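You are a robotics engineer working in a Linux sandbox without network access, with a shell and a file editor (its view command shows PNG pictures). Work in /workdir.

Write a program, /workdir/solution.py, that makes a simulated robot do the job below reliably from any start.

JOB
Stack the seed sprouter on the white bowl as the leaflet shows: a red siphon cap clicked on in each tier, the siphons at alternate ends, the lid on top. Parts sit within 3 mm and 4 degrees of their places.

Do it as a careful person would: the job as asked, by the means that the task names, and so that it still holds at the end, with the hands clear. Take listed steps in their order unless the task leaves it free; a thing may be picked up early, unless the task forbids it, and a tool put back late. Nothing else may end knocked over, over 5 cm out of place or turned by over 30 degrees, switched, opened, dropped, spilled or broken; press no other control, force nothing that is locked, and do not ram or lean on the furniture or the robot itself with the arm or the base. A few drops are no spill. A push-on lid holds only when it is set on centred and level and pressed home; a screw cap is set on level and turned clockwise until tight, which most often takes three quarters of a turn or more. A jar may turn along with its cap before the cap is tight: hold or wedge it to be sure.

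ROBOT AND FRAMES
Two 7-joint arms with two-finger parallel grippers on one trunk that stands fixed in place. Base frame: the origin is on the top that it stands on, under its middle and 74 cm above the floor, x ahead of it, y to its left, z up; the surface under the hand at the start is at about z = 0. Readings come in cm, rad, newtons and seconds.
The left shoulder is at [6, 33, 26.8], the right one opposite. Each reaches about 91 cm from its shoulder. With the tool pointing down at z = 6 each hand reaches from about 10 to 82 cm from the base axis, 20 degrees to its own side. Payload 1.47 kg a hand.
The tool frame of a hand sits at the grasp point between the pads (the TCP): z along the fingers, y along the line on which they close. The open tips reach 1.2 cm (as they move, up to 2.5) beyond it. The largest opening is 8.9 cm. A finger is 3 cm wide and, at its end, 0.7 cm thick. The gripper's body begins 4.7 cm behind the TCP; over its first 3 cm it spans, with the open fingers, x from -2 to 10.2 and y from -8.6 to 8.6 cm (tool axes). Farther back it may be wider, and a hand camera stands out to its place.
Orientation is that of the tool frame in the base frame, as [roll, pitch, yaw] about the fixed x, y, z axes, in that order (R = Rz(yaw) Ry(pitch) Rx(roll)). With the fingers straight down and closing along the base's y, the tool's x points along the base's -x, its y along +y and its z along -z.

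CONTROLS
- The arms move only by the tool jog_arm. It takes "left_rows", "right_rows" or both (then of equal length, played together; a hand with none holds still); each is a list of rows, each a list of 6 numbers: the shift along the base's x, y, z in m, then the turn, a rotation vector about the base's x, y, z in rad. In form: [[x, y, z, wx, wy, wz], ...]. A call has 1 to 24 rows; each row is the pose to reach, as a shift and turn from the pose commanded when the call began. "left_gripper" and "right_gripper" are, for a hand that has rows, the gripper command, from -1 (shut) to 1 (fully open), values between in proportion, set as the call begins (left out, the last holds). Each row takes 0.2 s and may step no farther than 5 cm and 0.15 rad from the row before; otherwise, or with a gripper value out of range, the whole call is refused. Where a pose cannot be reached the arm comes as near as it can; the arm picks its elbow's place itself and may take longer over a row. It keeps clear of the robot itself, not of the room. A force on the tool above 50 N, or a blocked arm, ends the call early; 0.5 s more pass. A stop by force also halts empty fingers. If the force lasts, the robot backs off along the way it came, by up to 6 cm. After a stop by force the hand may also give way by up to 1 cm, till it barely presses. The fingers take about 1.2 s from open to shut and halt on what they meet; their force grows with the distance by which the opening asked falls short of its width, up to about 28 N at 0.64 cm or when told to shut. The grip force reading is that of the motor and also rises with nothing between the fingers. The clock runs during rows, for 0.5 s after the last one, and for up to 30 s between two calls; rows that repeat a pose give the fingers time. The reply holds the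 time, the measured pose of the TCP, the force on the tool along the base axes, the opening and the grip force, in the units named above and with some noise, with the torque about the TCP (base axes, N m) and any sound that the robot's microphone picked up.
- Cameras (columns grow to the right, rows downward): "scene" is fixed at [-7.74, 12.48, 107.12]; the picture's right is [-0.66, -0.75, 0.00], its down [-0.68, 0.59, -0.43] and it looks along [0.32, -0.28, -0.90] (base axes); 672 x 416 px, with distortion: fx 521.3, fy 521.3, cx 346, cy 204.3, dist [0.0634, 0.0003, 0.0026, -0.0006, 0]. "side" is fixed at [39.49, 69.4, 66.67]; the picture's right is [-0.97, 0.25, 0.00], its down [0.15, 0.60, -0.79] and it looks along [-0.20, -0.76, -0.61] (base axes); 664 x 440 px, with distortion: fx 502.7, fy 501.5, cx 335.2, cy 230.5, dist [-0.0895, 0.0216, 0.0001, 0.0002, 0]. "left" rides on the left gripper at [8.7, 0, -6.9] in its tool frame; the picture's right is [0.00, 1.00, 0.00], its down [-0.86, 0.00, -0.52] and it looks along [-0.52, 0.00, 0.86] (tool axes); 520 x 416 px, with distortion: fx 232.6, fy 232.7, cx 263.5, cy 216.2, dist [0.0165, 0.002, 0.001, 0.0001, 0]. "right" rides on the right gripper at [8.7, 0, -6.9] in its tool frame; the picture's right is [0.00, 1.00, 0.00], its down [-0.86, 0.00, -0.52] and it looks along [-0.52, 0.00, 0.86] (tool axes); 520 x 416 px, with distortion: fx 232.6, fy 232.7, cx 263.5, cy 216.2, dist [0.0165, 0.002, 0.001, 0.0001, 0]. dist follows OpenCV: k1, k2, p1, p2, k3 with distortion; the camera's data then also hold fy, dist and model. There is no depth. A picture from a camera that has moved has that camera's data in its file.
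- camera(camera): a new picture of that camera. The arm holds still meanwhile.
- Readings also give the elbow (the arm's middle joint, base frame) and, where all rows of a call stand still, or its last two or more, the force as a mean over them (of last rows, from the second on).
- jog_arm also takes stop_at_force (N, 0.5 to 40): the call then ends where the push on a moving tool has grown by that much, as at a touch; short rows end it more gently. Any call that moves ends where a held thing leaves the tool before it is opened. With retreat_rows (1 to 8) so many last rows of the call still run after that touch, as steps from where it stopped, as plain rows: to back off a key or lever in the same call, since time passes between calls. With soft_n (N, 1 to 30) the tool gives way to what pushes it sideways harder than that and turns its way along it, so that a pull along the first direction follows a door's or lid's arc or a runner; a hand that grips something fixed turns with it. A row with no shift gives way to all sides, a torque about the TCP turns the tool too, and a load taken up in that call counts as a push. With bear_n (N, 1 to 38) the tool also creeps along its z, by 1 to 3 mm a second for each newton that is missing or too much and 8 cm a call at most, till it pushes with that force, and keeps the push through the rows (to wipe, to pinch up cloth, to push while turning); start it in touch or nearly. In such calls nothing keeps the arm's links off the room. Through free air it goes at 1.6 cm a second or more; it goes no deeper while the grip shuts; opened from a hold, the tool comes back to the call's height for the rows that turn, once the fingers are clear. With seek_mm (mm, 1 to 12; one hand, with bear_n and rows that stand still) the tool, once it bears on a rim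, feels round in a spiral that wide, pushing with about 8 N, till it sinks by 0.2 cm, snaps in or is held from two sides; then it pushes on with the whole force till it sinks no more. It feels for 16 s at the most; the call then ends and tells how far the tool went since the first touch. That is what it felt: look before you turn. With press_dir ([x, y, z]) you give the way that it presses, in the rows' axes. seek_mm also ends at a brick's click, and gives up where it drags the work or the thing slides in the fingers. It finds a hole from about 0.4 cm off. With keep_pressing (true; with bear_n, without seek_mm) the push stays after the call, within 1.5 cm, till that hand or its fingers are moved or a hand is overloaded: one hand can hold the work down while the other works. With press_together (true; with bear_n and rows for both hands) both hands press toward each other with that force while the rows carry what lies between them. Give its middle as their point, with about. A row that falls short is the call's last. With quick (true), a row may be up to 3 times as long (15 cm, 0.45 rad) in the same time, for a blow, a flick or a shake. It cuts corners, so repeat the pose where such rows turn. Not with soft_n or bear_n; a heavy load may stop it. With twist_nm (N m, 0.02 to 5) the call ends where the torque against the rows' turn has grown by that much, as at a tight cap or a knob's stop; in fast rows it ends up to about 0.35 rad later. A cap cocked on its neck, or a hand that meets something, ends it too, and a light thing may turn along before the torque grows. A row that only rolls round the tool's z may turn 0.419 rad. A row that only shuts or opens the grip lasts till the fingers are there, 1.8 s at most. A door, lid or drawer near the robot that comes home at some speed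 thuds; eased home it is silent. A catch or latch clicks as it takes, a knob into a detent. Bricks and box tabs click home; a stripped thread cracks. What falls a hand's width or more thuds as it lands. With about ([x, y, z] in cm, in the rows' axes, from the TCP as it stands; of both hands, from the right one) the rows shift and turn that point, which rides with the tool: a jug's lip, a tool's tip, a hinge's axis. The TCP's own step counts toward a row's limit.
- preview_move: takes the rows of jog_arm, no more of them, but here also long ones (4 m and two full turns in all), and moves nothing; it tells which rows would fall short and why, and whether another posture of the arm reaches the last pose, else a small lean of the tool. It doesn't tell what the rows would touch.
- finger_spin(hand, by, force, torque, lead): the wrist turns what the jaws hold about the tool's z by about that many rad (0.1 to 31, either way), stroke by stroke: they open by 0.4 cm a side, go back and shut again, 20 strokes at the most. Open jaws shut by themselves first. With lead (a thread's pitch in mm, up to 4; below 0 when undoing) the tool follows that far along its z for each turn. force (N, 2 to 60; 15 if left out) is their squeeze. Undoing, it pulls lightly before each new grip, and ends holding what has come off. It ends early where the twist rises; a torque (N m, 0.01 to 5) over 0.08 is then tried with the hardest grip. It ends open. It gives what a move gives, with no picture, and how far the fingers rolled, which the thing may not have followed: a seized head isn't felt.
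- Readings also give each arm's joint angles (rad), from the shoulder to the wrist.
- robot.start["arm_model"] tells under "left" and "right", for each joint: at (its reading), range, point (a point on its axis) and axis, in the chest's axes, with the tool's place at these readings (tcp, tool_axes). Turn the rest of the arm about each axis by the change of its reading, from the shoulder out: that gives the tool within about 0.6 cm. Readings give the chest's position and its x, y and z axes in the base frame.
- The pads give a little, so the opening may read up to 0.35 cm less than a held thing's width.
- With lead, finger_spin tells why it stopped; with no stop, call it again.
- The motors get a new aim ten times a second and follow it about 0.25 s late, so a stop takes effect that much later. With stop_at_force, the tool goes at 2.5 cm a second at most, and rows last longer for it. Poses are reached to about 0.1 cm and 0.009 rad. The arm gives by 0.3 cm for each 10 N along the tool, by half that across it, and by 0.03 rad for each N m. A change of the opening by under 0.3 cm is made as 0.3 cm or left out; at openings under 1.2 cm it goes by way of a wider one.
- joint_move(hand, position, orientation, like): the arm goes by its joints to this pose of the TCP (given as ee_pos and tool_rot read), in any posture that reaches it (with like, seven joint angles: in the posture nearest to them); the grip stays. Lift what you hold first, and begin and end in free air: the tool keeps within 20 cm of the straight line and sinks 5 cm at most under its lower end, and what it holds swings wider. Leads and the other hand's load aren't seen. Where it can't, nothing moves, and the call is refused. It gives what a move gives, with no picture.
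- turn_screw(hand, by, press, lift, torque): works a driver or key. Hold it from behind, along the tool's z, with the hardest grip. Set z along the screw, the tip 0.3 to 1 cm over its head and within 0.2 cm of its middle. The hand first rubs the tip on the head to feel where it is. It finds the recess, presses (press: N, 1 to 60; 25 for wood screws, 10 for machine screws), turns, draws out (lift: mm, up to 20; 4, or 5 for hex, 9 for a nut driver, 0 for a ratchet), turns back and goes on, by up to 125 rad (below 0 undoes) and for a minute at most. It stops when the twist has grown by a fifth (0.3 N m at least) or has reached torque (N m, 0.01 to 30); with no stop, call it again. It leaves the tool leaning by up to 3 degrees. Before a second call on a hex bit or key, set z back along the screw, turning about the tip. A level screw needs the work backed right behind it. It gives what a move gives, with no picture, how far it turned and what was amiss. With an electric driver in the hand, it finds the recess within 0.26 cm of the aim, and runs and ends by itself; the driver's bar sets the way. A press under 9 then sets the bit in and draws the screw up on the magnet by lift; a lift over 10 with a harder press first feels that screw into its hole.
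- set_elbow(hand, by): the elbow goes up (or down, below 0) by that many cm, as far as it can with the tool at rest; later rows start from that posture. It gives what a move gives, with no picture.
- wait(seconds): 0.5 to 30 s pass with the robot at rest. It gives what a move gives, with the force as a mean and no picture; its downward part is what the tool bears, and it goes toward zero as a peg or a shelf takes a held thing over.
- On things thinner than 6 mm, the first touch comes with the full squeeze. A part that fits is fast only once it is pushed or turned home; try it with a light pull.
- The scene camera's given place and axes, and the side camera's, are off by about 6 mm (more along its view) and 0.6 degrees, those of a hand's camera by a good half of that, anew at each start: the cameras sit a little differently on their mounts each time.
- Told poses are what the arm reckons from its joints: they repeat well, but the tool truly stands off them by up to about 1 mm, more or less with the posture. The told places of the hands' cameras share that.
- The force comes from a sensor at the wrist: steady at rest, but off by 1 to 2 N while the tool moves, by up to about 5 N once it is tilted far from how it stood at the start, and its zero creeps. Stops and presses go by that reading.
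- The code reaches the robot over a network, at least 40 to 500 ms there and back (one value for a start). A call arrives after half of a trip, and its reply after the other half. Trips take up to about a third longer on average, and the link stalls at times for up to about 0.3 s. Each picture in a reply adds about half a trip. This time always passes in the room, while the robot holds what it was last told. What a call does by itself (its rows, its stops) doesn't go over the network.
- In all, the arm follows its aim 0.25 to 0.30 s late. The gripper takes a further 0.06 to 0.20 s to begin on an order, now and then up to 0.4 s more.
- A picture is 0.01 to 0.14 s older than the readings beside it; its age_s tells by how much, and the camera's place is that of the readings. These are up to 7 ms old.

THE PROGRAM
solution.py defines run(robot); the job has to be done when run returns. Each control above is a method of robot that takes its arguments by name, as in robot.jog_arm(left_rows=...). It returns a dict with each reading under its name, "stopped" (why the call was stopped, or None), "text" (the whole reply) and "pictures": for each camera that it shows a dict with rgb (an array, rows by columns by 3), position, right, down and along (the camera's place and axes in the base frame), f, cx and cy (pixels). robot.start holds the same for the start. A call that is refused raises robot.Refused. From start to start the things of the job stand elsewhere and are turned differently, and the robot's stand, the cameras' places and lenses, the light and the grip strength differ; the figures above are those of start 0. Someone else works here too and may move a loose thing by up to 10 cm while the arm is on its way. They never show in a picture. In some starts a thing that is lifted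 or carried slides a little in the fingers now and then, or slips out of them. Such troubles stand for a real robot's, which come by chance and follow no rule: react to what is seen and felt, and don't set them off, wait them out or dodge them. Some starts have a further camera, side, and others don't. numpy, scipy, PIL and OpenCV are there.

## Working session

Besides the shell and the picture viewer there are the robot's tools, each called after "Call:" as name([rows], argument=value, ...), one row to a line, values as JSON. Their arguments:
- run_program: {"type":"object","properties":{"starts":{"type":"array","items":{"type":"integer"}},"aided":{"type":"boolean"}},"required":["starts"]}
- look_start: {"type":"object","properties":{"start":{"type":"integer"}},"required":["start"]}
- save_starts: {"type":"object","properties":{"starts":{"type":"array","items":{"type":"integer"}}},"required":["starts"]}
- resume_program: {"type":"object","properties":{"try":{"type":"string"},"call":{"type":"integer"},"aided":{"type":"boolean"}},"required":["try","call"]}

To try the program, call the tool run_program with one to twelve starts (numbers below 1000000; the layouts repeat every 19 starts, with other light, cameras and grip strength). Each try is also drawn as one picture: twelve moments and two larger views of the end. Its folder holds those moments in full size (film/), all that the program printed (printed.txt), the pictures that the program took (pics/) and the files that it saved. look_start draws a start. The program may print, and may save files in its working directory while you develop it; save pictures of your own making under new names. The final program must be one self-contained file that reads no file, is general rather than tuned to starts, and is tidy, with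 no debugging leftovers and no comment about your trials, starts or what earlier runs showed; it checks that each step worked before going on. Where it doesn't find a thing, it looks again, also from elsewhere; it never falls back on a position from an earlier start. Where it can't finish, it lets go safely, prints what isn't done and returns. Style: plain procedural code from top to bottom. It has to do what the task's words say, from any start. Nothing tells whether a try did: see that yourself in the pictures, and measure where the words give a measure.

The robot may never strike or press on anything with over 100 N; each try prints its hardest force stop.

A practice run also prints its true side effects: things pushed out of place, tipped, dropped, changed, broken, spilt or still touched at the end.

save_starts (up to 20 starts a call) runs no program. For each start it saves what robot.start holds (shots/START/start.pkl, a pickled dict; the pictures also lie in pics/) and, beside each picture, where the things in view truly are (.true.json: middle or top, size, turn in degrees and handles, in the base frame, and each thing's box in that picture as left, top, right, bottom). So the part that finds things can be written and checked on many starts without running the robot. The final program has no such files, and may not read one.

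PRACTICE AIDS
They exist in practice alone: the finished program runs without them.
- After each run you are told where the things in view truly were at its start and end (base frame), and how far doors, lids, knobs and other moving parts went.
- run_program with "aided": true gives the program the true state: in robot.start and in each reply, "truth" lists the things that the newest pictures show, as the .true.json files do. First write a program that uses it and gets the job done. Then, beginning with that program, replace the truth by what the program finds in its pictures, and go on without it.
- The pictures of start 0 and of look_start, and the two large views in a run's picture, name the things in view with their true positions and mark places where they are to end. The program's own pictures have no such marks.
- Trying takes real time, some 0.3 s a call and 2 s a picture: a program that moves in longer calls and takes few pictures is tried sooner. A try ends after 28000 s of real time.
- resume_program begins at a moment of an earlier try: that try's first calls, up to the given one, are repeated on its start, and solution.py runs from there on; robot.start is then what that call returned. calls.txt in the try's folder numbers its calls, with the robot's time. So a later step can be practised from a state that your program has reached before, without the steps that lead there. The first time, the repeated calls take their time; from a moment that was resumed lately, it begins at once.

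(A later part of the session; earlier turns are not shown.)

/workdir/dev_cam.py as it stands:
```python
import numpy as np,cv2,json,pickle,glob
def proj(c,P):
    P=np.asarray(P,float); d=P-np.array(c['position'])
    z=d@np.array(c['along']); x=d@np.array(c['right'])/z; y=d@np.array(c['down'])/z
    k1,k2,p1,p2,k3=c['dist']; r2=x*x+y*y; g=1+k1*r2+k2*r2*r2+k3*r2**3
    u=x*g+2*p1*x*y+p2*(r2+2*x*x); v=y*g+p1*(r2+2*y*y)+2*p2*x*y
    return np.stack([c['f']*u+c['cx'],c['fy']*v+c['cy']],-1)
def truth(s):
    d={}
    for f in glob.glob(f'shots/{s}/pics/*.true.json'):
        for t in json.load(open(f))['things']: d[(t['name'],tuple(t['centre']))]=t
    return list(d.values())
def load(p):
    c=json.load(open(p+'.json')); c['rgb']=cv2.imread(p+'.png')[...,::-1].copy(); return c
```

```bash
cd /workdir && cat src/d_look.py src/e_handle.py
```

```text
# ---------------------------------------------------------------- looking about

def busy_penalty(hand):
    """It is worth a little to go on with the arm that is at work."""
    return 0.6 * (np.abs(joints(hand) - PARKED).max() < 0.2)


def aim(target, eyes, hands=HANDS, most=22.0):
    """A plan to put a hand camera at one of these (cost, place), with the target well in its picture."""
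    options = []
    for cost, place in eyes:
        sight = unit(target - place)
        for lean in (CAMERA_SLANT, 12.0, -8.0):
            for yaw in range(0, 360, 30):
                R = tool_axes(yaw, lean)
                off = np.degrees(np.arccos(min(1.0, sight @ R @ CAMERA_ALONG)))
                if off < most and sight @ R @ CAMERA_DOWN < 0.15:
                    options.append({"cost": cost + off / 50, "route": [(place - R @ CAMERA_PLACE, R)]})
    return cheapest(choose(hand, [{**option, "cost": option["cost"] + busy_penalty(hand)} for option in options],
                           WIDE, floor=SAFE_HEIGHT + 0.4) for hand in hands)


def look(plan):
    return take_picture(plan["hand"]) if plan and travel(plan) else None


def look_down(target, height, hands=HANDS):
    eyes = [(np.hypot(x, y) / 3 + up / 5, target + [x, y, height + up])
            for x, y in ((0, 0), (3, 0), (0, 3), (0, -3), (7, 0)) for up in (0, 4)]
    return look(aim(target, eyes, hands))


def nearer_hand(item):
    return "left" if item["p"][1] > 0 else "right"


def box_round(item, reach):
    x, y, _ = item["p"]
    return x - reach, x + reach, y - reach, y + reach


def same_way(item, like):
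    """These things look the same after half a turn: take the way round that is nearer to the known one."""
    return item if item["R"][:, 0] @ like["R"][:, 0] > 0 else {**item, "R": item["R"] @ turn("z", 180)}


def well_seen(item, share=0.6):
    return item is not None and item["found"] > share and item["spread"] < 0.25


def stack_top():
    return stack_parts()[-1]


def note_stack(top):
    yaw = yaw_of(top["R"]) + 180 * max(state["level"] - 1, 0)
    state["bowl"] = thing("bowl", top["p"] - UP * TIER_RISE * state["level"], turn("z", yaw))


def find_stack(view):
    """Measure the stack's top rim anew; someone may have shifted it."""
    top = stack_top()
    doubt = (1, 1, 0.1, 0.003, 0.003, 0.1)
    seen = fit([view], top, doubt, rim_only=True)
    if not well_seen(seen, 0.75):
        view = hide(view, [state["leaflet"]])
        rough = find_trays([view], top["kind"], top["p"][2], box_round(top, 12), 1)[0]
        again = fit([view], same_way(rough, top), doubt, rim_only=True)
        seen = again if again["found"] > seen["found"] else seen
    log("   stack", seen["p"], yaw_of(seen["R"]), "shift", seen["p"] - top["p"], "found", seen["found"], seen["spread"], "tilt", tilt_of(seen["R"]), off_truth(seen))
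    if not well_seen(seen, 0.55) or abs(seen["p"][2] - top["p"][2]) > 0.5:
        return False
    note_stack(seen)
    return True


def extra_views():
    """Pictures from over the corners and the middle of the table."""
    views = []
    for x, y in ((22, 40), (45, 45), (33, 0), (14, -14), (24, state["side"] + 14), (48, state["side"] + 16)):
        views.append(look_down(np.array([x, y, 0.0]), 34))
    return [view for view in views if view]


def survey(thorough=False):
    """Find roughly all that is not stacked yet; tells whether all of it was found."""
    views = extra_views() if thorough else []
    for hand in sorted(HANDS, key=busy_penalty) * 2:
        go_to(hand, LOOKOUT)
    for hand in HANDS:
        set_gap(hand, WIDE)
        views.append(take_picture(hand))
    if state["leaflet"] is None:
        state["leaflet"] = find_leaflet(views)
        state["side"], state["end"] = find_table_ends(views)
        if state["leaflet"] is not None:
            state["front"] = state["leaflet"]["p"][0] + LEAFLET_DEPTH
    views = [hide(view, [state["leaflet"]]) for view in views]
    table = (6, state["front"] - 5, state["side"] + 3, state["end"] - 3)
    lid = find_trays(views, "lid", BOARD + DEPTH["lid"], table, 1)[0]
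    state["lid"] = lid if lid["score"] > 0.55 else None
    if state["level"] == 0 and state["astray"] is None:
        bowl = find_trays([hide(view, [state["lid"]]) for view in views], "bowl", BOWL_HEIGHT, table, 1)[0]
        if bowl["score"] > 0.5 and (state["bowl"] is None or np.linalg.norm(bowl["p"] - state["bowl"]["p"]) > 3):
            state["bowl"] = same_way(bowl, state["bowl"] or bowl)
    others = [hide(view, stack_parts() + [state["lid"]]) for view in views]
    tiers = find_trays(others, "tier", BOARD + DEPTH["tier"], table, 5)
    known = [item for item in stack_parts() + [state["lid"]] if item is not None]
    state["tiers"] = [tier for tier in tiers if tier["score"] > 0.42
                      and all(np.linalg.norm((tier["p"] - item["p"])[:2]) > 6 for item in known)][:3 - state["level"]]
    state["caps"] = []
    for view in sorted(views, key=lambda view: eye(view)[1]):
        for spot in red_spots(hide(view, stack_parts()), 1.5):
            x, y, _ = spot["p"]
            known = [cap for cap in state["caps"] if cap["source"] is not view]
            if -12 < x < state["front"] + 3 and state["side"] - 3 < y < state["end"] + 1:
                if all(np.linalg.norm(cap["p"] - spot["p"]) > 3 for cap in known):
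                    state["caps"].append({**thing("cap", spot["p"], np.eye(3)), "source": view})
    log("survey", *[(t["kind"], t["p"], round(t["score"], 2)) for t in [lid] + tiers], "caps", [c["p"] for c in state["caps"]], "bowl", state["bowl"] and state["bowl"]["p"], state["side"], state["end"])
    return all_found()


def all_found():
    loose = len(state["tiers"]) + len(state["caps"]) + (state["lid"] is not None) + (state["astray"] is not None)
    return state["bowl"] is not None and loose + state["level"] + state["clicked"] + state["capped"] >= 7


def bowl_views(hand):
    """Where to look at the bowl from: near and far, off the picture's middle, and from both long sides."""
    bowl = state["bowl"]
    outward = yaw_of(np.c_[bowl["p"] - SHOULDER[hand]])
    views = []
    for yaw, aside, height in ((130, 0, 17), (0, 11, 24), (0, -11, 24), (-130, 0, 19)):
        options = []
        for swing in (0, 20, -20, 40, -40):
            for lean in (CAMERA_SLANT, 18.0):
                R = tool_axes(outward + yaw + swing, lean)
                place = bowl["p"] + UP * height + aside * R[:, 1]
                options.append({"cost": abs(swing) / 40 + (lean < 20), "route": [(place - R @ CAMERA_PLACE, R)]})
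        views.append(options)
    for side in (90, -90):
        options = []
        for swing in (0, 15, -15, 30, -30):
            for slant in (44, 36):
                R = tool_axes(yaw_of(bowl["R"]) + side + swing, CAMERA_SLANT - slant)
                route = [(bowl["p"] - R @ (22 * CAMERA_ALONG + CAMERA_PLACE), R)]
                options.append({"cost": abs(swing) / 30 + (slant < 40), "route": route})
        views.insert(1 if (yaw_of(bowl["R"]) + side - outward) % 360 < 180 else -1, options)
    return views


def calibrate(hand):
    """Learn how the hand's camera really sits, from the bowl; also see on which side the bowl's blue dot is."""
    sightings, plans = [], bowl_views(hand)
    for options in plans:
        view = look(choose(hand, options, WIDE, floor=SAFE_HEIGHT + 0.4))
        if view is None:
            continue
        view = hide(view, [state["leaflet"], state["lid"]])
        rough = same_way(find_trays([view], "bowl", BOWL_HEIGHT, box_round(state["bowl"], 12), 1)[0], state["bowl"])
        seen = fit([view], rough, (2, 2, 1, 0.02, 0.02, 0.2), rim_only=True)
        log("   bowl", seen["p"], yaw_of(seen["R"]), rough["score"], seen["found"], seen["spread"])
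        if rough["score"] > 0.4 and np.linalg.norm((rough["p"] - state["bowl"]["p"])[:2]) > 3:
            state["bowl"] = rough
            return False
        if well_seen(seen):
            sightings.append((view, seen["edges"][0]))
    if len(sightings) < 4:
        return False
    bowl, worst = fit_mount(hand, state["bowl"], sightings)
    if worst > 0.7:
        state["mount"][hand] = np.zeros(6)
        return False
    state["dot"] += sum(dot_votes(view, bowl) for view, _ in sightings)
    note_stack(bowl)
    return True


def measure_tray(view, item):
    """A loose tier or the lid in a near picture, wherever it now stands."""
    kind = item["kind"]
    masked = hide(view, [other for other in obstacles([item]) if other["kind"] in ("leaflet", "bowl")])
    seen = fit([view], item, STANDING[kind])
    if not well_seen(seen, 0.8):
        for rough in find_trays([masked], kind, item["p"][2], box_round(item, 12), 2):
            taken = any(np.linalg.norm((rough["p"] - o["p"])[:2]) < 4 for o in obstacles([item]) if o["kind"] == kind)
            for doubt in (STANDING[kind], (3, 3, 3, 0.3, 0.3, 0.3)) if rough["score"] > 0.35 and not taken else ():
                again = fit([view], same_way(rough, item), doubt, (20, 12, 6, 3, 2, 2))
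                seen = again if again["found"] > seen["found"] + 0.05 else seen
    log("  ", kind, seen["p"], yaw_of(seen["R"]), "tilt", tilt_of(seen["R"]), "shift", seen["p"] - item["p"], "found", seen["found"], seen["spread"], off_truth(seen))
    if not well_seen(seen):
        return None
    shift = np.linalg.norm((seen["p"] - item["p"])[:2])
    item.update(p=seen["p"], R=seen["R"])
    return shift


def inspect_tray(item):
    """Look at a loose tier or the lid from straight above; of a tier, also see at which end its spigot is."""
    votes = 0.0
    for height in (18, 21, 16, 24):
        view = look_down(item["p"], height, [nearer_hand(item)]) or look_down(item["p"], height)
        shift = measure_tray(view, item) if view else None
        if shift is None or shift > 2.5:
            continue
        votes += spigot_votes(view, item) if item["kind"] == "tier" else 9.0
        if abs(votes) > 1.5:
            item["R"] = item["R"] @ turn("z", 0 if votes > 0 else 180)
            return True
    return False


def nearest_spot(view, cap, reach=12.0):
    """The red spot that is this cap, and none of the others."""
    others = [c for c in state["caps"] if c is not cap]
    spots = red_spots(hide(view, [state["leaflet"]]), cap["p"][2])
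    if state["clicked"] == state["level"] or cap["p"][2] < BOWL_HEIGHT:
        spots = [s for s in spots if all(sample(hide(view, stack_parts())["free"], s["pixel"][None]) > 0)]
    spots = [s for s in spots if np.linalg.norm(s["p"] - cap["p"]) < min(
        [reach] + [max(d, 12 * (d > 2.5)) for d in (np.linalg.norm((s["p"] - c["p"])[:2]) for c in others)])]
    return min(spots, key=lambda spot: np.linalg.norm(spot["p"] - cap["p"]), default=None)


def cap_eyes(cap, views, ends):
    """Places to see a cap from: in free sight, well apart from the earlier ones and, if asked, facing an end."""
    eyes = []
    blocking = obstacles([cap])
    for slant in (0, 20, 35, 48):
        for heading in range(0, 360, 30) if slant else (0,):
            way = turn("z", heading) @ turn("y", slant) @ UP
            line = cap["p"] + np.linspace(1.5, 16, 20)[:, None] * way
            nearest = min([np.degrees(np.arccos(min(1, way @ unit(eye(view) - cap["p"])))) for view in views] + [40])
            room = min([distance_to(item, line).min() for item in blocking] + [1.6])
            if room > 0.4 and nearest > 18:
                cost = (40 - nearest) / 12 + 2.5 * (1.6 - room) + (0 if views else slant / 30)
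                cost += 8 * max(0.72 - abs(way @ cap["R"][:, 2]), 0) if ends else 0
                eyes += [(cost, cap["p"] + 19 * way), (cost + 0.5, cap["p"] + 23 * way)]
    return eyes


def inspect_cap(cap, hands=HANDS):
    """Look at a cap from several sides, till its place, its axis and its open end are sure."""
    views, spots, seen = [], [], None
    for _ in range(7):
        plan = aim(cap["p"], cap_eyes(cap, views, seen is not None), [views[0]["name"]] if views else hands)
        if plan is None and views:
            hands, views, spots = [other(views[0]["name"])], [], []
            continue
        view = look(plan)
        if view is None:
            continue
        spot = nearest_spot(view, cap)
        if spot is None:
            return False
        if np.linalg.norm(spot["p"] - cap["p"]) > 2.5:
            views, spots, seen = [], [], None
            cap["p"] = spot["p"]
            continue
        views, spots = views + [view], spots + [spot]
        if len(views) == 1:
            cap["p"] = spot["p"]
            continue
        seen = fit_cap(views[-3:], spots[-3:])
        log("   cap", seen["p"], seen["R"][:, 2], "found", seen["found"], seen["spread"], off_truth(seen))
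        if not well_seen(seen, 0.7) or seen["p"][2] < 0.3:
            views, spots, seen = views[-1:], spots[-1:], None
            continue
        votes = sum(hole_votes(view, seen) for view in views)
        cap.update(p=seen["p"], R=seen["R"] @ turn("x", 0 if votes >= 0 else 180))
        if abs(votes) >= 0.8:
            return True
    return False
# ---------------------------------------------------------------- taking and putting down

def holding(hand):
    load = state["load"][hand]
    return load is not None and HELD_GAP[load["kind"]][0] < opening(hand) < HELD_GAP[load["kind"]][1]


def tool_for(item, load):
    """The tool pose at which a thing that sits so in the hand has this pose."""
    R = item["R"] @ load["R"].T
    return item["p"] - R @ load["p"], R


def grip(item, p, R, gap, cost=0.0):
    """The option of taking a thing at this tool pose; one that is like a failed grip costs more."""
    for place, axes, blocked in state["failed"]:
        if np.linalg.norm(place - item["p"]) < 2.0 and abs(axes[:, 1] @ R[:, 1]) > 0.9:
            cost += 4.0 if blocked else 1.0 + 1.5 * (angle_between(axes, R) < 15)
    load = in_tool(p, R, item)
    return {"cost": cost, "load": load, "gap": gap, "route": [(p, R), hover_over(p, R, gap, load)]}


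def forget(item):
    state["tiers"] = [tier for tier in state["tiers"] if tier is not item]
    state["caps"] = [cap for cap in state["caps"] if cap is not item]
    state["lid"] = None if state["lid"] is item else state["lid"]


def squared(load):
    """How a thing sits in the hand once the pads have drawn it to their middle and turned it flat to them."""
    R = load["R"]
    if load["kind"] == "tier":
        k = np.abs(R[1, :2]).argmax()
        normal = R[:, k] * np.sign(R[1, k])
        touched, twist = -np.sign(load["p"][1]) * normal * ([HALF_LENGTH, HALF_WIDTH][k] - WALL / 2), np.cross(normal, [0, 1, 0])
    else:
        touched = R[:, 2] * (load["kind"] == "lid")
        twist = np.cross(R[:, 2], unit(R[:, 2] * ([0, 1, 0] if abs(R[1, 2]) > 0.7 else [1, 0, 1])))
    rotation = Rotation.from_rotvec(twist).as_matrix()
    return thing(load["kind"], (load["p"] + touched) * [1, 0, 1] - rotation @ touched, rotation @ R)


def take(item, plan):
    """From the pose over a thing: go down, shut the fingers on it and lift it."""
    hand = plan["hand"]
    p, R = tool_for(item, plan["load"])
    over = np.r_[p[:2], pose(hand)[0][2]]
    short = lower(hand, p, R) if settle(hand, over, R) else 9.0
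    blocked = short > plan.get("slack", 0.3)
    if short > 0.08:
        rise(hand, 0.1)
    if not blocked:
        set_gap(hand, 0)
        state["load"][hand] = squared(in_tool(*pose(hand), item))
        log("   shut", opening(hand), force(hand), state["load"][hand]["p"])
    if holding(hand):
        forget(item)
        state["taken"] = item
        if not (rise(hand, 1.0, pace=0.3) or jog(hand, over, pace=1.2)) and holding(hand):
            return True
    else:
        state["failed"].append((item["p"], R, blocked))
    return False


def clicked():
    return "snap" in state["heard"] or "click" in state["heard"]


def press(hand, newtons):
    """Press down harder and harder, easing off any side load, till a click is heard or this force is reached."""
    zero = force(hand)
    for _ in range(16):
        push = force(hand) - zero
        if clicked() or push[2] > newtons - 1:
            break
        shift = np.r_[np.clip(0.02 * push[:2], -0.15, 0.15), -np.clip(0.03 * (newtons - push[2]), 0.06, 0.2)]
        stopped = call("jog_arm", **{hand + "_rows": [np.r_[shift / 100, 0, 0, 0].tolist()] * 2})["stopped"]
        log("   press", pose(hand)[0], force(hand), state["heard"])
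        if stopped:
            break


def let_go(hand):
    """Open the fingers a little and draw them straight up."""
    load = state["load"][hand]
    state["load"][hand] = None
    set_gap(hand, OPEN_GAP[load["kind"]])
    rise(hand, 3.5, pace=1.0)


def free_places(kind):
    """The places where tiers or the lid once stood, and where there is room for such a thing now."""
    points = corners(kind) * [1, 1, 0] * (2.5 if kind == "cap" else 1) + UP
    return [place for place in state["places"] if (kind != "cap" or place["kind"] == "tier")
            and all(distance_to(item, placed(place, points)).min() > 0.2 for item in obstacles())]


def put_back(hand):
    """Set down what a hand still holds, as it stood before, on a free place."""
    load = state["load"][hand]
    if holding(hand):
        come_clear(hand)
        options = []
        for place in free_places(load["kind"]):
            for yaw in range(0, 360, 30 if load["kind"] == "cap" else 180):
                if load["kind"] == "cap":
                    R = turn("z", yaw) @ state["taken"]["R"]
                    goal = thing("cap", place["p"] + UP * cap_height(R[2, 2]), R)
                else:
                    goal = thing(load["kind"], place["p"] + UP * DEPTH[load["kind"]], place["R"] @ turn("z", yaw))
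                p, R = tool_for(goal, load)
                options.append({"cost": np.linalg.norm(p - pose(hand)[0]) / 30,
                                "route": [(p, R), hover_over(p, R, opening(hand), load)]})
        plan = choose(hand, options, opening(hand), load)
        if plan:
            travel(plan)
        for _ in range(8):
            p, R = pose(hand)
            if not holding(hand) or jog(hand, p - UP * 4, pace=0.2, stop_at_force=3.5):
                break
    if load is not None:
        let_go(hand)


def check_load(hand, view):
    """See how the held thing sits in the fingers now; it may have slid."""
    item, frame = held(hand), pose(hand)
    doubt = np.array(SLIDE[item["kind"]])
    seen = fit([view], item, doubt, (6, 3, 2, 2), frame=frame)
    if seen["found"] < 0.8:
        again = fit([view], item, 3 * doubt, (36, 24, 12, 6, 3, 2, 2), frame=frame)
        far = item["kind"] == "cap" and np.linalg.norm(again["p"] - item["p"]) > 1.2
        seen = again if again["found"] > max(seen["found"] + 0.15, 0.75) and not far else seen
    log("   in hand", in_tool(*frame, seen)["p"], "shift", in_tool(*frame, seen)["p"] - state["load"][hand]["p"], "turn", np.degrees(Rotation.from_matrix(frame[1].T @ seen["R"] @ item["R"].T @ frame[1]).as_rotvec()), "found", seen["found"], seen["spread"], off_truth(seen))
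    if seen["found"] > 0.5:
        state["load"][hand] = in_tool(*frame, seen)
    return seen["found"] > 0.5


def look_pose(R, load):
    """Where, with these tool axes, the camera sees the stack's rim past what the hand holds."""
    top = stack_top()
    ahead, aside = unit(R[:, 0] * [1, 1, 0]), unit(R[:, 1] * [1, 1, 0])
    length, width = np.abs(np.array([ahead, aside]) @ top["R"][:, :2]) @ [HALF_LENGTH, HALF_WIDTH]
    offset = {"tier": (length - 1.5) * ahead + (width - 1.5) * np.sign(load["p"][1]) * aside + UP * 15,
              "cap": (length - 1.5) * ahead + UP * 15, "lid": 2.0 * ahead + UP * 21}[load["kind"]]
    return top["p"] + offset - R @ CAMERA_PLACE, R


def seats(kind):
    """The ways in which the next thing of this kind may sit on the stack."""
    top = stack_top()
    if kind == "tier":
        return [tier_seat(state["level"])]
    if kind == "lid":
        return [thing("lid", top["p"] + UP * LID_PLATE, top["R"] @ turn("z", yaw)) for yaw in (0, 180)]
    return [thing("cap", placed(top, SPIGOT + UP * CAP_HALF), top["R"] @ turn("z", yaw)) for yaw in range(0, 360, 15)]


def seat_options(load):
    """Routes from a seat on the stack up to the pose for looking at it, for a thing that sits so in the hand."""
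    options = []
    for way, seat in enumerate(seats(load["kind"])):
        p, R = tool_for(seat, load)
        askew = abs(R[:, 1] @ stack_top()["R"][:, 0]) if load["kind"] == "cap" else 0.0
        if askew < 0.6:
            options.append({"cost": 2 * askew, "way": way, "route": [(p, R), (p + UP * 4, R), look_pose(R, load)]})
    return options


def bring_to_stack(hand):
    """Carry the held thing to just over its seat, measuring both on the way; gives the seat, or None."""
    for _ in range(3):
        load = state["load"][hand]
        plan = choose(hand, seat_options(load), opening(hand), spare=stack_parts())
        if not (plan and travel(plan) and holding(hand)):
            return None
        view = take_picture(hand)
        before = stack_top()["p"]
        if not (check_load(hand, view) and find_stack(hide(view, [held(hand)]))):
            return None
        if np.linalg.norm(stack_top()["p"] - before) < 1.5 and angle_between(load["R"], state["load"][hand]["R"]) < 5:
            break
    seat = seats(load["kind"])[plan["way"]]
    for _ in range(3):
        p, R = tool_for(seat, state["load"][hand])
        high = UP * (4.2 if load["kind"] == "cap" else 1.6)
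        if jog(hand, np.r_[p[:2], max(pose(hand)[0][2] - 2, (p + high)[2])], R, pace=1.2) or not settle(hand, p + high, R):
            return None
        if not (holding(hand) and check_load(hand, take_picture(hand))):
            return None
        if np.linalg.norm(tool_for(seat, state["load"][hand])[0] - p) < 0.3:
            return seat
    return None


# ---------------------------------------------------------------- tiers and lid

def tray_grips(item):
    """Ways to pinch a tier's wall, best in the middle of a long side, or to hold the lid by its knob."""
    if item["kind"] == "lid":
        local = [(abs(swing) / 10, UP * (tip_reach(2 * KNOB_RADIUS) + 0.35), yaw + swing)
                 for yaw in (90, -90) for swing in (0, 15, -15)]
    else:
        z = tip_reach(WALL) - 2.0
        local = [(abs(x) / 2, [x, side * (HALF_WIDTH - WALL / 2), z], yaw)
                 for x in (0, 2, -2, 4, -4) for side in (1, -1) for yaw in (0, 180)]
        local += [(2.5, [WALL / 2 - HALF_LENGTH, 0, z], yaw) for yaw in (90, -90)]
    return [grip(item, placed(item, np.array(p)), item["R"] @ tool_axes(yaw), OPEN_GAP[item["kind"]], cost)
            for cost, p, yaw in local]


def tray_plan(item, hand):
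    """The best grip with which this hand can both take a tier or the lid and seat it."""
    options = tray_grips(item)
    onward = [(k, seat["route"]) for k, option in enumerate(options) for seat in seat_options(option["load"])]
    costs = best_postures(hand, [route for _, route in onward], 1.0, None, stack_parts(), -0.5)[0]
    for k, option in enumerate(options):
        option["cost"] += busy_penalty(hand) + min(cost for (owner, _), cost in zip(onward, costs) if owner == k)
    return choose(hand, [option for option in options if option["cost"] < np.inf], OPEN_GAP[item["kind"]], spare=[item])


def take_tray(item):
    """Pick up a tier or the lid; gives the hand that holds it, or None."""
    if not inspect_tray(item):
        return None
    for _ in range(3):
        plan = cheapest(tray_plan(item, hand) for hand in HANDS)
        log("  grip", plan and (plan["hand"], plan["cost"], plan["load"]["p"], plan["posture"]))
        if plan is None or not travel(plan):
            return None
        set_gap(plan["hand"], plan["gap"])
        shift = measure_tray(take_picture(plan["hand"]), item)
        if shift is None:
            return None
        if shift < 1.0:
            if tilt_of(item["R"]) < 2 and item["p"][2] < BOARD + DEPTH[item["kind"]] + 0.5:
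                state["places"].append({**item, "p": item["p"] - UP * DEPTH[item["kind"]]})
            return plan["hand"] if take(item, plan) else None
    return None


def nest(hand):
    """Lower the held tier or lid till its foot is inside the rim below, and let go of it."""
    for nudge in ((0, 0), (0, 0), (0.12, 0.1), (-0.12, -0.1), (0.12, -0.1), (-0.12, 0.1)):
        seat = bring_to_stack(hand)
        if seat is None:
            return False
        p, R = tool_for(moved(seat, np.r_[nudge, np.zeros(4)]), state["load"][hand])
        settle(hand, p + UP * 1.3, R)
        short = lower(hand, p - UP * 0.4, R) - 0.4
        log("  nest", short, state["read"][hand + "_ft_torque"])
        if not holding(hand):
            return False
        if -0.35 < short < 0.22:
            let_go(hand)
            return True
        rise(hand, 3.0)
    return False


def on_stack(kind, view):
    """The tier or lid that lies on the stack, if one does, and whether it is seated there."""
    seat = seats(kind)[0]
    seen = fit([view], seat, (1, 1, 0.5, 0.05, 0.05, 0.1), rim_only=True)
    if not well_seen(seen, 0.8):
        rough = find_trays([view], kind, seat["p"][2], box_round(seat, 7), 1)[0]
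        again = fit([view], same_way(rough, seat), (2, 2, 1.5, 0.2, 0.2, 0.2), (20, 12, 6, 3, 2, 2))
        seen = again if again["found"] > seen["found"] + 0.05 else seen
    off = in_tool(seat["p"], seat["R"], seen)
    log("  on stack", kind, off["p"], "yaw", yaw_of(off["R"]), "tilt", tilt_of(seen["R"]), "found", seen["found"], seen["spread"], off_truth(seen))
    if not well_seen(seen) or off["p"][2] < -2.0:
        return None, False
    seated = abs(off["p"][2]) < 0.25 and tilt_of(seen["R"]) < 1.6 and np.linalg.norm(off["p"][:2]) < 1.0
    return seen, seated and (kind == "lid" or spigot_votes(view, seen) > -1)


def check_top(kind, hands=HANDS):
    """Look whether the next tier, or the lid, sits on the stack as it should; one that lies askew is noted as loose."""
    view = look_down(seats(kind)[0]["p"], 18, hands) or look_down(seats(kind)[0]["p"], 18)
    seen, seated = on_stack(kind, view) if view else (None, False)
    state["astray"] = None if seated else seen
    if view and seen is None:
        find_stack(view)
    if seated and kind == "tier":
        state["level"] += 1
        note_stack(seen)
    return seated


def stack_tier(attempt):
    """Stack the next tier; the one nearest to the caps goes first, which makes room for handling them."""
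    caps = np.mean([cap["p"] for cap in state["caps"]] or [np.zeros(3)], axis=0)
    tiers = sorted(state["tiers"], key=lambda tier: np.linalg.norm(tier["p"] - caps))
    hand = take_tray(state["astray"] or tiers[attempt // 2 % len(tiers)]) if tiers else None
    return hand is not None and nest(hand) and check_top("tier", [hand])


def close_lid(attempt):
    hand = take_tray(state["lid"]) if state["lid"] else None
    return hand is not None and nest(hand) and check_top("lid", [hand])
```

```bash
cd /workdir && cat src/f_caps.py src/g_run.py; cat dev_wrap.py build.py dev_sub.py dev_log.sh
```

```text
# ---------------------------------------------------------------- caps

def cap_height(upward):
    """How high a cap's middle is over its lowest point, given the upward part of its axis."""
    return CAP_RADIUS * np.sqrt(max(1 - upward ** 2, 0)) + CAP_HALF * abs(upward)


def pad_place(axis, leans, aside=0.0):
    """Where in the tool frame to hold a cap so that the finger tips stay off the table at both leans.

    Also gives how firm that hold is, from 0 to 1.
    """
    tip = tip_reach(2 * CAP_RADIUS)
    x, z = np.meshgrid(np.arange(-2, 2.01, 0.05), tip + np.arange(-1.2, 1.2, 0.05))
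    middle = np.stack([x, 0 * x, z], -1).reshape(-1, 3)
    points = middle[:, None] + np.linspace(-CAP_HALF, CAP_HALF, 23)[:, None] * axis
    depth = np.minimum(PAD_HALF - np.abs(points[..., 0]), tip - points[..., 2])
    firm = np.clip(depth / 0.4, 0, 1).mean(1) - (0.3 if aside else 0.02) * np.abs(middle[:, 0] - aside)
    for lean, spare in zip(leans, (0.12, -0.05)):
        up = tool_axes(0, lean)[2]
        firm[tip * up[2] - PAD_HALF * abs(up[0]) - middle @ up + cap_height(axis @ up) < spare] = -1
    return middle[firm.argmax()], firm.max()


def upright_lean(axis):
    """The lean of the tool at which a cap with this axis in the tool frame stands upright."""
    return np.degrees(np.arctan2(axis[0], -axis[2]))


def cap_grips(cap):
    """Ways to take a cap in order to stand it up, or else to lay it down in a better place."""
    axis = cap["R"][:, 2]
    heading = np.degrees(np.arctan2(axis[1], axis[0]))
    yaws = range(0, 360, 30) if abs(axis[2]) > 0.96 else (heading, heading + 180)
    options, holds = [], {}
    for lean in (-40, -30, -15, 0, 15, 30, 45, 50, 60):
        for yaw in yaws:
            R = tool_axes(yaw, lean)
            standing = upright_lean(axis @ R)
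            for cost, stands, then in ((0, True, standing), (4, False, wrap(standing + 90)), (4, False, wrap(standing - 90))):
                for aside in (0.0, 0.9, -0.9) if lean == then == 0 else (0.0,):
                    if -41 < then < 61:
                        key = (lean, round(then), stands, aside, round(standing))
                        holds[key] = holds.get(key) or pad_place(axis @ R, (lean, then), aside)
                        middle, firm = holds[key]
                        if firm > 0.15:
                            extra = 1 - firm + 2 * abs(aside) + max(-30 - min(lean, then), 0) / 20
                            options.append({**grip(cap, cap["p"] - R @ middle, R, OPEN_GAP["cap"], cost + extra),
                                            "stands": stands, "then": round(then)})
    for yaw in (heading + 90, heading - 90) if abs(axis[2]) < 0.26 else ():
        for lean, aside in ((0, 0.0), (0, 0.9), (0, -0.9), (25, 0.0), (-20, 0.0)):
            R = tool_axes(yaw, lean)
            middle = pad_place(axis @ R, (lean, lean), aside)[0]
            options.append({**grip(cap, cap["p"] - R @ middle, R, 3.6, 5.0 + 2 * abs(aside) + abs(lean) / 25),
                            "stands": False, "then": lean, "slack": 1.0 if lean == 0 else 0.3})
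    return options


def set_down_plan(hand, load, lean, spare):
    """Where to set a held cap down at this lean; a lying one has to lie so that it can be stood up from there."""
    options, onward = [], []
    for place in free_places("cap") or state["places"][:1]:
        for yaw in range(0, 360, 30):
            R = tool_axes(yaw, lean)
            axis = R @ load["R"][:, 2]
            goal = thing("cap", place["p"] + UP * cap_height(axis[2]), R @ load["R"])
            p = goal["p"] - R @ load["p"]
            options.append({"cost": 0.0, "route": [(p, R), hover_over(p, R, OPEN_GAP["cap"], load)]})
            for swing, later in ((180, 55), (0, -30)):
                R = tool_axes(np.degrees(np.arctan2(axis[1], axis[0])) + swing, later)
                onward.append([(goal["p"] + UP * 0.6 - 2 * R[:, 2], R)])
    if options and axis[2] < 0.7:
        costs = best_postures(hand, onward, OPEN_GAP["cap"], None, spare, -0.5)[0].reshape(-1, 2).min(1)
        options = [{**option, "cost": min(cost, 5.0)} for option, cost in zip(options, costs)]
    return choose(hand, options, OPEN_GAP["cap"], spare=spare)


def regrasp_plan(cap, hand):
    """The best way for this hand to take a cap and set it down nearer to upright."""
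    options = cap_grips(cap)
    costs, postures = best_postures(hand, [option["route"] for option in options], 3.4, None, [cap], -0.5)
    costs += [option["cost"] + busy_penalty(hand) for option in options]
    best, onward = None, {}
    for k in np.argsort(costs):
        if costs[k] + 0.3 > (best["cost"] if best else 1e3):
            break
        option = options[k]
        key = (option["then"], *np.round(option["load"]["R"][:, 2], 1))
        if key not in onward:
            onward[key] = set_down_plan(hand, option["load"], option["then"], [cap])
        if onward[key]:
            best = cheapest([best, {**option, "cost": costs[k] + onward[key]["cost"], "hand": hand, "posture": postures[k]}])
    return best


def direct_plan(cap, hand):
    """The best way for this hand to take an upright cap from above and bring it to its spigot."""
    if cap["R"][2, 2] < 0.96:
        return None
    p = cap["p"] + UP * (tip_reach(2 * CAP_RADIUS) - 0.2)
    options = [grip(cap, p, tool_axes(yaw), OPEN_GAP["cap"], busy_penalty(hand)) for yaw in range(0, 360, 15)]
    onward = choose(hand, seat_options(options[0]["load"]), 2 * CAP_RADIUS, spare=stack_parts())
    plan = choose(hand, options, OPEN_GAP["cap"], spare=[cap]) if onward else None
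    return plan and {**plan, "cost": plan["cost"] + onward["cost"]}


def take_cap(cap, plan):
    """Go over a cap, see that it is still there, and pick it up."""
    hand = plan["hand"]
    if not travel(plan):
        return False
    set_gap(hand, plan["gap"])
    seen = fit([take_picture(hand)], cap, (0.2, 0.2, 0.08, 0.002, 0.002, 0.03), (8, 4, 2, 2), frame=(cap["p"], np.eye(3)))
    log("   cap from hover", seen["p"] - cap["p"], "found", seen["found"], off_truth(seen))
    if seen["found"] < 0.45 or np.linalg.norm(seen["p"] - cap["p"]) > 0.7:
        state["failed"].append((cap["p"], pose(hand)[1], False))
        return False
    cap.update(p=seen["p"], R=seen["R"])
    return take(cap, plan)


def set_cap_down(hand, lean):
    """Set the held cap down on a free place at this lean of the tool; gives the cap as it should then be."""
    plan = set_down_plan(hand, state["load"][hand], lean, [])
    if not (plan and travel(plan) and holding(hand)):
        return None
    p, R = plan["route"][0]
    short = lower(hand, p - UP * 0.6, R, touch=3.0) - 0.6
    log("  set down", short, opening(hand))
    if not holding(hand) or short > 1.0:
        return None
    rise(hand, 0.05)
    cap = held(hand)
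    let_go(hand)
    state["caps"].append(cap)
    return cap


def set_on_spigot(hand):
    """Slip the held cap over the top tier's spigot and let go of it there."""
    state["heard"] = ""
    for _ in range(3):
        seat = bring_to_stack(hand)
        if seat is None:
            break
        p, R = tool_for(seat, state["load"][hand])
        settle(hand, p + UP * 3.0, R)
        if not jog(hand, p + UP * 1.7, R, pace=0.15, stop_at_force=3.5):
            lower(hand, p - UP * 0.3, R)
        log("  cap touch", pose(hand)[0] - p, force(hand))
        if holding(hand) and pose(hand)[0][2] - p[2] > 0.6:
            call("jog_arm", **{hand + "_rows": [[0.0] * 6] * 4}, bear_n=10, seek_mm=4)
            log("  seek", pose(hand)[0] - p, force(hand))
        if not holding(hand):
            break
        if pose(hand)[0][2] - p[2] < 0.6:
            let_go(hand)
            return True
        rise(hand, 3.0)
    return False


def press_cap():
    """Press the cap on the spigot with the shut finger tips till it clicks home."""
    tips = thing("cap", UP * (tip_reach(0) + CAP_HALF), tool_axes(0))
    plan = cheapest(choose(hand, [{**option, "cost": option["cost"] + busy_penalty(hand)} for option in seat_options(tips)],
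                           0.0, spare=stack_parts()) for hand in HANDS)
    if not (plan and travel(plan)):
        return
    hand = plan["hand"]
    set_gap(hand, 0)
    if find_stack(take_picture(hand)):
        p, R = tool_for(seats("cap")[plan["way"]], tips)
        if settle(hand, p + UP * 2.0, R) and 0.1 < lower(hand, p - UP * 0.5, R) < 1.7:
            press(hand, 46)
        rise(hand, 5.0, pace=0.8)


def cap_in_tier():
    """Look into the top tier: gives the cap that is in it, if any, and whether that is on the spigot."""
    top = stack_top()
    view = look_down(placed(top, np.array([2.0, 0, 0])), 18)
    if view is None or not find_stack(view):
        return None, False
    top = stack_top()
    for spot in red_spots(view, top["p"][2] - 1.8):
        where = (spot["p"] - top["p"]) @ top["R"]
        if across_outline(where) < 0:
            log("  cap in tier", where, spot["area"])
            return thing("cap", spot["p"], np.eye(3)), np.linalg.norm((where - SPIGOT)[:2]) < 0.45
    return None, False


def bring_cap(cap):
    """Take a cap, set it down and take it again till it stands upright in the hand; then set it on the spigot."""
    hands = HANDS
    for _ in range(5):
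        if cap is None or not inspect_cap(cap, hands):
            break
        plan = cheapest(direct_plan(cap, hand) for hand in HANDS) or cheapest(regrasp_plan(cap, hand) for hand in HANDS)
        log("  cap plan", plan and (plan["hand"], round(plan["cost"], 2), plan.get("stands"), plan.get("then"), plan["load"]["p"], plan["load"]["R"][:, 2], plan["posture"]))
        if plan is None or not take_cap(cap, plan):
            break
        if "then" not in plan:
            return set_on_spigot(plan["hand"])
        cap, hands = set_cap_down(plan["hand"], plan["then"]), [plan["hand"]]
    return False


def fit_siphon(attempt):
    """Set a cap on the top tier's spigot and click it home."""
    caps = sorted(state["caps"], key=lambda cap: np.linalg.norm(cap["p"] - stack_top()["p"]))
    if caps and not state["capped"]:
        state["capped"] = bring_cap(state["astray"] or caps[attempt // 3 % len(caps)])
    if state["capped"] and not clicked():
        press_cap()
    if not (state["capped"] and cap_in_tier()[1] and clicked()):
        return False
    state.update(clicked=state["clicked"] + 1, capped=False, heard="")
    return True
# ---------------------------------------------------------------- the job

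def look_again(kind):
    """After a failed step: put down what is held and find everything anew; tells whether the step is done after all."""
    for hand in HANDS:
        put_back(hand)
    if kind == "cap":
        cap, state["capped"] = cap_in_tier()
        state["astray"] = None if state["capped"] else cap
    elif kind is not None and check_top(kind):
        return True
    if not survey():
        survey(thorough=True)
    if state["astray"] is not None:
        astray = state["astray"]
        for item in obstacles():
            if item["kind"] == kind and np.linalg.norm((item["p"] - astray["p"])[:2]) < (2 if kind == "cap" else 7):
                forget(item)
        if kind == "lid":
            state["lid"] = astray
        else:
            state[kind + "s"].append(astray)
    return False


def persist(step, kind, tries):
    """Try a step till it is seen to have worked."""
    for attempt in range(tries):
        log("STEP", step.__name__, attempt, "level", state["level"])
        try:
            if step(attempt) or look_again(kind):
                state["astray"] = None
                return True
        except state["robot"].Refused as refusal:
            print("A call was refused:", refusal)
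    return False


def get_ready(attempt):
    """Find the parts, learn how the hand cameras sit, and see which way round the bowl stands."""
    if attempt == 0 and not survey():
        return False
    for hand in HANDS:
        if state["bowl"] is None or not (state["mount"][hand].any() or calibrate(hand)):
            return False
    log("dot", state["dot"])
    if state["dot"] < 0:
        state["bowl"]["R"] = state["bowl"]["R"] @ turn("z", 180)
    return True


def run(robot):
    state.update(robot=robot, read=dict(robot.start), wood={}, mount={hand: np.zeros(6) for hand in HANDS},
                 load={hand: None for hand in HANDS}, bowl=None, leaflet=None, lid=None, tiers=[], caps=[],
                 level=0, clicked=0, capped=False, dot=0.0, heard="", astray=None, taken=None, places=[], failed=[],
                 unreached={hand: [] for hand in HANDS})
    # Till the walls are seen, the arms go no farther out than they stand at the start.
    centres, radii = robot_balls("right", joints("right"), WIDE)[:2]
    state.update(front=62.0, side=min(-47.0, (centres[0, :, 1] - radii).min() - 0.5))
    steps = [("finding the parts", get_ready, None, 5)]
    for number in (1, 2, 3):
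        steps += [(f"tier {number}", stack_tier, "tier", 8), (f"the cap of tier {number}", fit_siphon, "cap", 12)]
    steps.append(("the lid", close_lid, "lid", 8))
    while steps and persist(*steps[0][1:]):
        steps.pop(0)
    try:
        for hand in sorted(HANDS, key=busy_penalty):
            put_back(hand)
            go_to(hand, LOOKOUT)
    except robot.Refused as refusal:
        print("A call was refused:", refusal)
    print("Not done: " + ", ".join(step[0] for step in steps) + "." if steps else "The sprouter is stacked.")

# ---- development harness (not part of the final program)
import pickle as _pickle, time as _time, traceback as _tb
np.set_printoptions(precision=2, suppress=True, linewidth=220, legacy="1.25")
class _Rec:
    def __init__(self, robot):
        self._r = robot; self.start = robot.start; self.Refused = robot.Refused; self.tape = []; self.truth = robot.start.get('truth')
        self._keep('start', {}, robot.start)
    def _keep(self, name, kw, reply):
        r = {k: v for k, v in reply.items() if k != 'pictures'}
        r['pictures'] = {c: {k: (v if k != 'rgb' else int(v.astype(np.int64).sum())) for k, v in p.items()} for c, p in (reply.get('pictures') or {}).items()}
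        self.tape.append((name, kw, r))
    def __getattr__(self, name):
        f = getattr(self._r, name)
        def g(**kw):
            try: reply = f(**kw)
            except self.Refused as e:
                self.tape.append((name, kw, str(e))); raise
            self._keep(name, kw, reply)
            if name == 'camera': self.truth = reply.get('truth')
            if reply.get('stopped') and 'stop_at_force' not in kw: log('   STOPPED', name, reply['stopped'])
            if 'heard' in reply.get('text', ''): log('   HEARD', [l for l in reply['text'].split('\n') if 'heard' in l], reply.get('heard'))
            return reply
        return g
def log(*a):
    r = state.get('robot')
    print('[%d %.0fs]' % (len(r.tape) - 1, state['read'].get('clock', 0)) if hasattr(r, 'tape') else '', *[round(float(x), 2) if isinstance(x, (float, np.floating)) else x for x in a], flush=True)
def off_truth(item):
    t = getattr(state['robot'], 'truth', None)
    if not t: return ''
    name, dz = {'bowl': ('drip bowl', 2.4), 'tier': ('sprouting tier', 2), 'lid': ('sprouter lid', -0.55), 'cap': ('siphon cap', 0)}[item['kind']]
    mid = item['p'] - item['R'][:, 2] * dz
    c = [x for x in t if x['name'] == name]
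    if not c: return ''
    x = min(c, key=lambda x: np.linalg.norm(mid - x['centre']))
    return 'ERR %s yaw %.0f tilt %s' % (mid - x['centre'], wrap(yaw_of(item['R']) - x['yaw']) if item['kind'] != 'cap' else 0, x['tilt'])
_run = run
def run(robot):
    rec = _Rec(robot); t0 = _time.process_time()
    try: _run(rec)
    except Exception: print(_tb.format_exc())
    finally:
        print('cpu', round(_time.process_time() - t0, 1))
        if getattr(robot, 'replaying', 0) is not True: _pickle.dump(rec.tape, open('tape.pkl', 'wb'))
import sys,glob,re
mode=sys.argv[1]
parts=[open(f).read().rstrip('\n') for f in sorted(glob.glob('/workdir/src/[a-z]_*.py'))]
text='\n\n\n'.join(parts)+'\n'
if mode=='dev':
    for f in sys.argv[2:]: text+='\n\n'+open(f).read()
    text+=open('/workdir/dev_wrap.py').read()
else:
    text=''.join(l for l in text.splitlines(True) if not l.lstrip().startswith('log('))
compile(text,'solution.py','exec')
open('/workdir/solution.py','w').write(text)
print(mode,len(text.splitlines()),'lines')
def sub(path,old,new):
    path='/workdir/src/'+path
    s=open(path).read()
    assert s.count(old)==1,(path,s.count(old),old)
    open(path,'w').write(s.replace(old,new))
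def cut(path,start,end,new):
    path='/workdir/src/'+path
    s=open(path).read()
    assert s.count(start)==1,(path,s.count(start),start)
    a=s.index(start); b=s.index(end,a+1) if end else len(s)
    open(path,'w').write(s[:a]+new+s[b:])
#!/bin/bash
# usage: dev_log.sh rundir [from] [to]
grep -v -e "cap fits" -e "   press " -e " dot side" -e "   bowl " -e " spigot " runs/$1*/printed.txt | sed -e 's/array(//g' -e 's/  */ /g' -e 's/\(\.[0-9][0-9]\)[0-9]*/\1/g' | cut -c1-${W:-200} | awk -v a=${2:-0} -v b=${3:-99999} '{n=substr($1,2)+0; if (n>=a && n<=b) print}'
```

```bash
cd /workdir && cat dev_env.py dev_tape.py dev_plan.py dev_ref.py; ls runs; ls
```

```text
import sys,pickle,time,glob,json
import numpy as np
from dev_cam import truth
np.set_printoptions(precision=2,suppress=True,linewidth=200,legacy="1.25")
def log(*a): print(*a)
def off_truth(i): return ''
for f in sorted(glob.glob('/workdir/src/[a-z]_*.py')): exec(compile(open(f).read(),f,'exec'))
def true_thing(t):
    c=np.array(t['centre'],float); R=turn('z',t['yaw']); n=t['name']
    if n=='drip bowl': return thing('bowl',c+UP*2.4,R)
    if n=='sprouting tier': return thing('tier',c+UP*2,R)
    if n=='sprouter lid': return thing('lid',c-UP*0.55,R)
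    if n=='siphon cap': return thing('cap',c,R@turn('y',t['tilt']))
    if 'leaflet' in n:
        R=turn('z',t['yaw']+90); return thing('leaflet',c*[1,1,0]-R[:,0]*9.65,R)
    return thing(n,c,R)
def set_truth(ts):
    T=[true_thing(t) for t in ts]; g=lambda k:[t for t in T if t['kind']==k]
    b=g('siphon board')[0]['p']
    state.update(bowl=g('bowl')[0],level=0,tiers=g('tier'),caps=g('cap'),lid=g('lid')[0],leaflet=g('leaflet')[0],front=b[0]+37.3,side=b[1]-35,load={'left':None,'right':None})
def setup(s):
    st=pickle.load(open(f'/workdir/shots/{s}/start.pkl','rb')); state['read']=dict(st); set_truth(truth(s)); return st
from dev_env import *
import re,os
def load_run(d):
    d=glob.glob(f'/workdir/runs/{d}*')[0]
    tape=pickle.load(open(d+'/tape.pkl','rb'))
    pngs=[f for f in sorted(glob.glob(d+'/pics/*.png'),key=lambda f:int(os.path.basename(f).split('_')[0])) if not os.path.basename(f).startswith('000_')]
    k=0; shots={}; read={}
    for n,(name,kw,r) in enumerate(tape):
        if isinstance(r,str): continue
        if name!='camera': read={**read,**r}
        else:
            shots[n]=dict(file=pngs[k],cam=kw['camera'],shot=r['pictures'][kw['camera']],read=read,truth=r.get('truth')); k+=1
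    mounts={'left':np.zeros(6),'right':np.zeros(6)}
    for l in open(d+'/printed.txt'):
        m=re.search(r'mount (\w+) \[(.*?)\] \[(.*?)\]',l)
        if m: mounts[m[1]]=np.r_[[float(x) for x in m[2].split()],np.radians([float(x) for x in m[3].split()])]
    run=dict(dir=d,tape=tape,shots=shots,mounts=mounts,wood={})
    for h in HANDS:
        get_view(run,min(n for n in shots if shots[n]['cam']==h))
    return run
def get_view(run,n):
    s=run['shots'][n]; state.update(read=dict(s['read']),mount=run['mounts'],wood=run['wood'])
    rgb=cv2.imread(s['file'])[...,::-1]
    assert int(rgb.astype(np.int64).sum())==s['shot']['rgb'],(n,s['file'])
    v=read_picture(s['cam'],{**s['shot'],'rgb':rgb}); v['rgb']=rgb; v['truth']=[true_thing(t) for t in s['truth'] or []]
    return v
def draw(v,items=(),edges=None,S=2,gain=1.0,mask=True):
    im=cv2.resize(np.clip(v['rgb'][...,::-1]*gain,0,255).astype(np.uint8),None,fx=S,fy=S,interpolation=cv2.INTER_CUBIC)
    P=lambda px:np.round(((px+0.5)*S-0.5)*16).astype(np.int32)
    if mask:
        cs,_=cv2.findContours(cv2.resize(v['free'],None,fx=S,fy=S,interpolation=cv2.INTER_NEAREST).astype(np.uint8),cv2.RETR_LIST,cv2.CHAIN_APPROX_SIMPLE); cv2.drawContours(im,cs,-1,(255,128,0),1)
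    for it,col in zip(items,[(0,255,255),(255,0,255),(255,255,0),(0,0,255)]*3):
        c=corners(it['kind']); n=32 if it['kind']=='cap' else 28
        for ring in c.reshape(-1,n,3):
            ring=np.vstack([np.linspace(a,b,6) for a,b in zip(ring,np.roll(ring,-1,0))])
            for q in P(project(v,placed(it,ring)))[::2]: cv2.circle(im,tuple(int(x) for x in q),8,col,-1,cv2.LINE_AA,4)
    if edges is not None:
        for q in P(edges[1]): cv2.circle(im,tuple(int(x) for x in q),24,(0,0,255),-1,cv2.LINE_AA,4)
    return im
def near(v,kind,p):
    return min([t for t in v['truth'] if t['kind']==kind],key=lambda t:np.linalg.norm(t['p']-p))
from dev_env import *
import dev_env
def log(*a): pass
dev_env.log=log
def setq(hand,q):
    state['read'][hand+'_joint angles']=list(q); state['read'][other(hand)+'_joint angles']=list(PARKED)
def go(plan,load=None,gap=3):
    h=plan['hand']
    if np.abs(joints(h)-PARKED).max()<0.2: pass
    state['read'][other(h)+'_joint angles']=list(PARKED)
    t=time.time(); path=find_path(h,plan['posture'],gap,load)
    setq(h,plan['posture'])
    return 'NOPATH' if path is None else len(path)
def sim(s):
    setup(s); state.update(failed=[],places=[],clicked=0,astray=None,unreached={'left':[],'right':[]})
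    setq('right',LOOKOUT); out=[]; t0=time.time()
    for level in range(3):
        caps=np.mean([c['p'] for c in state['caps']],0)
        t=min(state['tiers'],key=lambda t:np.linalg.norm(t['p']-caps))
        pl=cheapest(tray_plan(t,h) for h in HANDS)
        if not pl: out.append('T:FAIL'); 
        else:
            a=go(pl); forget(t)
            p2=choose(pl['hand'],seat_options(pl['load']),0.3,spare=stack_parts()); b=go(p2,pl['load'],0.3)
            out.append('T%s%.1f(%s,%s)'%(pl['hand'][0],pl['cost'],a,b))
        forget(t); state['places'].append({**t,'p':t['p']-UP*4}); state['level']+=1
        cap=min(state['caps'],key=lambda c:np.linalg.norm(c['p']-stack_top()['p']))
        txt='C%d:'%round(tilt_of(cap['R']))
        for k in range(4):
            pl=cheapest(direct_plan(cap,h) for h in HANDS) or cheapest(regrasp_plan(cap,h) for h in HANDS)
            if not pl: txt+='FAIL'; break
            a=go(pl); forget(cap)
            if 'then' not in pl: txt+='D%s%.1f(%s)'%(pl['hand'][0],pl['cost'],a); break
            p2=set_down_plan(pl['hand'],pl['load'],pl['then'],[]); b=go(p2,pl['load'],1.7)
            lean=np.degrees(np.arctan2(pl['route'][0][1][2,0],-pl['route'][0][1][2,2]))
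            txt+='%s%s[%.0f>%d%s]%.1f(%s,%s) '%('S' if pl['stands'] else 'L',pl['hand'][0],lean,pl['then'],'e' if 'slack' in pl else '',pl['cost'],a,b)
            p,R=p2['route'][0]; cap=thing('cap',p+R@pl['load']['p'],R@pl['load']['R']); state['caps'].append(cap)
        forget(cap); out.append(txt)
    pl=cheapest(tray_plan(state['lid'],h) for h in HANDS)
    out.append('Lid%s%.1f(%s)'%(pl['hand'][0],pl['cost'],go(pl)) if pl else 'Lid:FAIL')
    print(s,' | '.join(out),'%.0fs'%(time.time()-t0),flush=True)
if __name__=='__main__':
    for s in map(int,sys.argv[1:]): sim(s)
from dev_env import *
rows=[]
for d in sorted(glob.glob('runs/01[3-9]*')+glob.glob('runs/0[2-9]*')):
    try: tape=pickle.load(open(d+'/tape.pkl','rb'))
    except Exception: continue
    read={}
    for n,(name,kw,r) in enumerate(tape):
        if name=='joint_move':
            h=kw['hand']; q=np.array(kw['like']); gap=read[h+'_finger_gap']
            C,rad,_,L=robot_balls(h,q,gap); C=C[0]
            O,orad,_,OL=robot_balls(other(h),np.array(read[other(h)+'_joint angles']),read[other(h)+'_finger_gap']); O=O[0]
            D=cdist(C,O)-rad[:,None]-orad; P=cdist(C,POST_BALLS[:,:3])-rad[:,None]-POST_BALLS[:,3]
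            S=cdist(C,C)-rad[:,None]-rad
            i,j=np.unravel_index(D.argmin(),D.shape)
            def am(A,B):
                M=S[A][:,B]; i,j=np.unravel_index(M.argmin(),M.shape); return M.min(),np.flatnonzero(A)[i],np.flatnonzero(B)[j]
            rows.append((isinstance(r,str),d[5:],n,h,D.min(),i,j,P[L>=1].min(),am(L<=1,L>=4),am((L==2)|(L==3),L>=5),am(L==4,L==7),q,r if isinstance(r,str) else ''))
        if not isinstance(r,str): read={**read,**r}
seen=set()
def show(r):
    key=(r[0],tuple(np.round(r[11],1)))
    if key in seen: return
    seen.add(key); print('REF' if r[0] else 'ok ',r[1],r[2],r[3],'other %.1f (%d,%d) post %.1f'%r[4:8],'self %.1f(%d,%d) %.1f(%d,%d) %.1f(%d,%d)'%(r[8]+r[9]+r[10]),r[11])
for r in rows:
    if r[0]: show(r)
print(set(r[12] for r in rows))
for k in (lambda r:r[4],lambda r:r[7],lambda r:r[8][0],lambda r:r[9][0],lambda r:r[10][0]):
    print('--')
    for r in sorted([r for r in rows if not r[0]],key=k)[:7]: show(r)
002_start3
003_start3
004_start2
006_start2
007_start2
008_start1
009_start1
010_start1
011_start19
011_start21
011_start25
011_start27
011_start31
011_start34
012_start22
013_start5
014_start5
015_start20
015_start23
015_start38
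015_start5
016_start5
build.py
dev_cam.py
dev_env.py
dev_fit0.py
dev_h1.py
dev_h2.py
dev_h3.py
dev_kin.py
dev_l2.py
dev_list.py
dev_log.sh
dev_m.py
dev_plan.py
dev_ref.py
dev_set.py
dev_sph.py
dev_sub.py
dev_t1.py
dev_tape.py
dev_v1.py
dev_v2.py
dev_v3.py
dev_wrap.py
dev_x.py
ex1.py
ex2.py
ex3.py
ex4.py
ex5.py
ex6.py
ex7.py
ex8.py
ex9.py
lib0.py
lib1.py
lib2.py
pics
runs
shots
solution.py
src
start0
v
```

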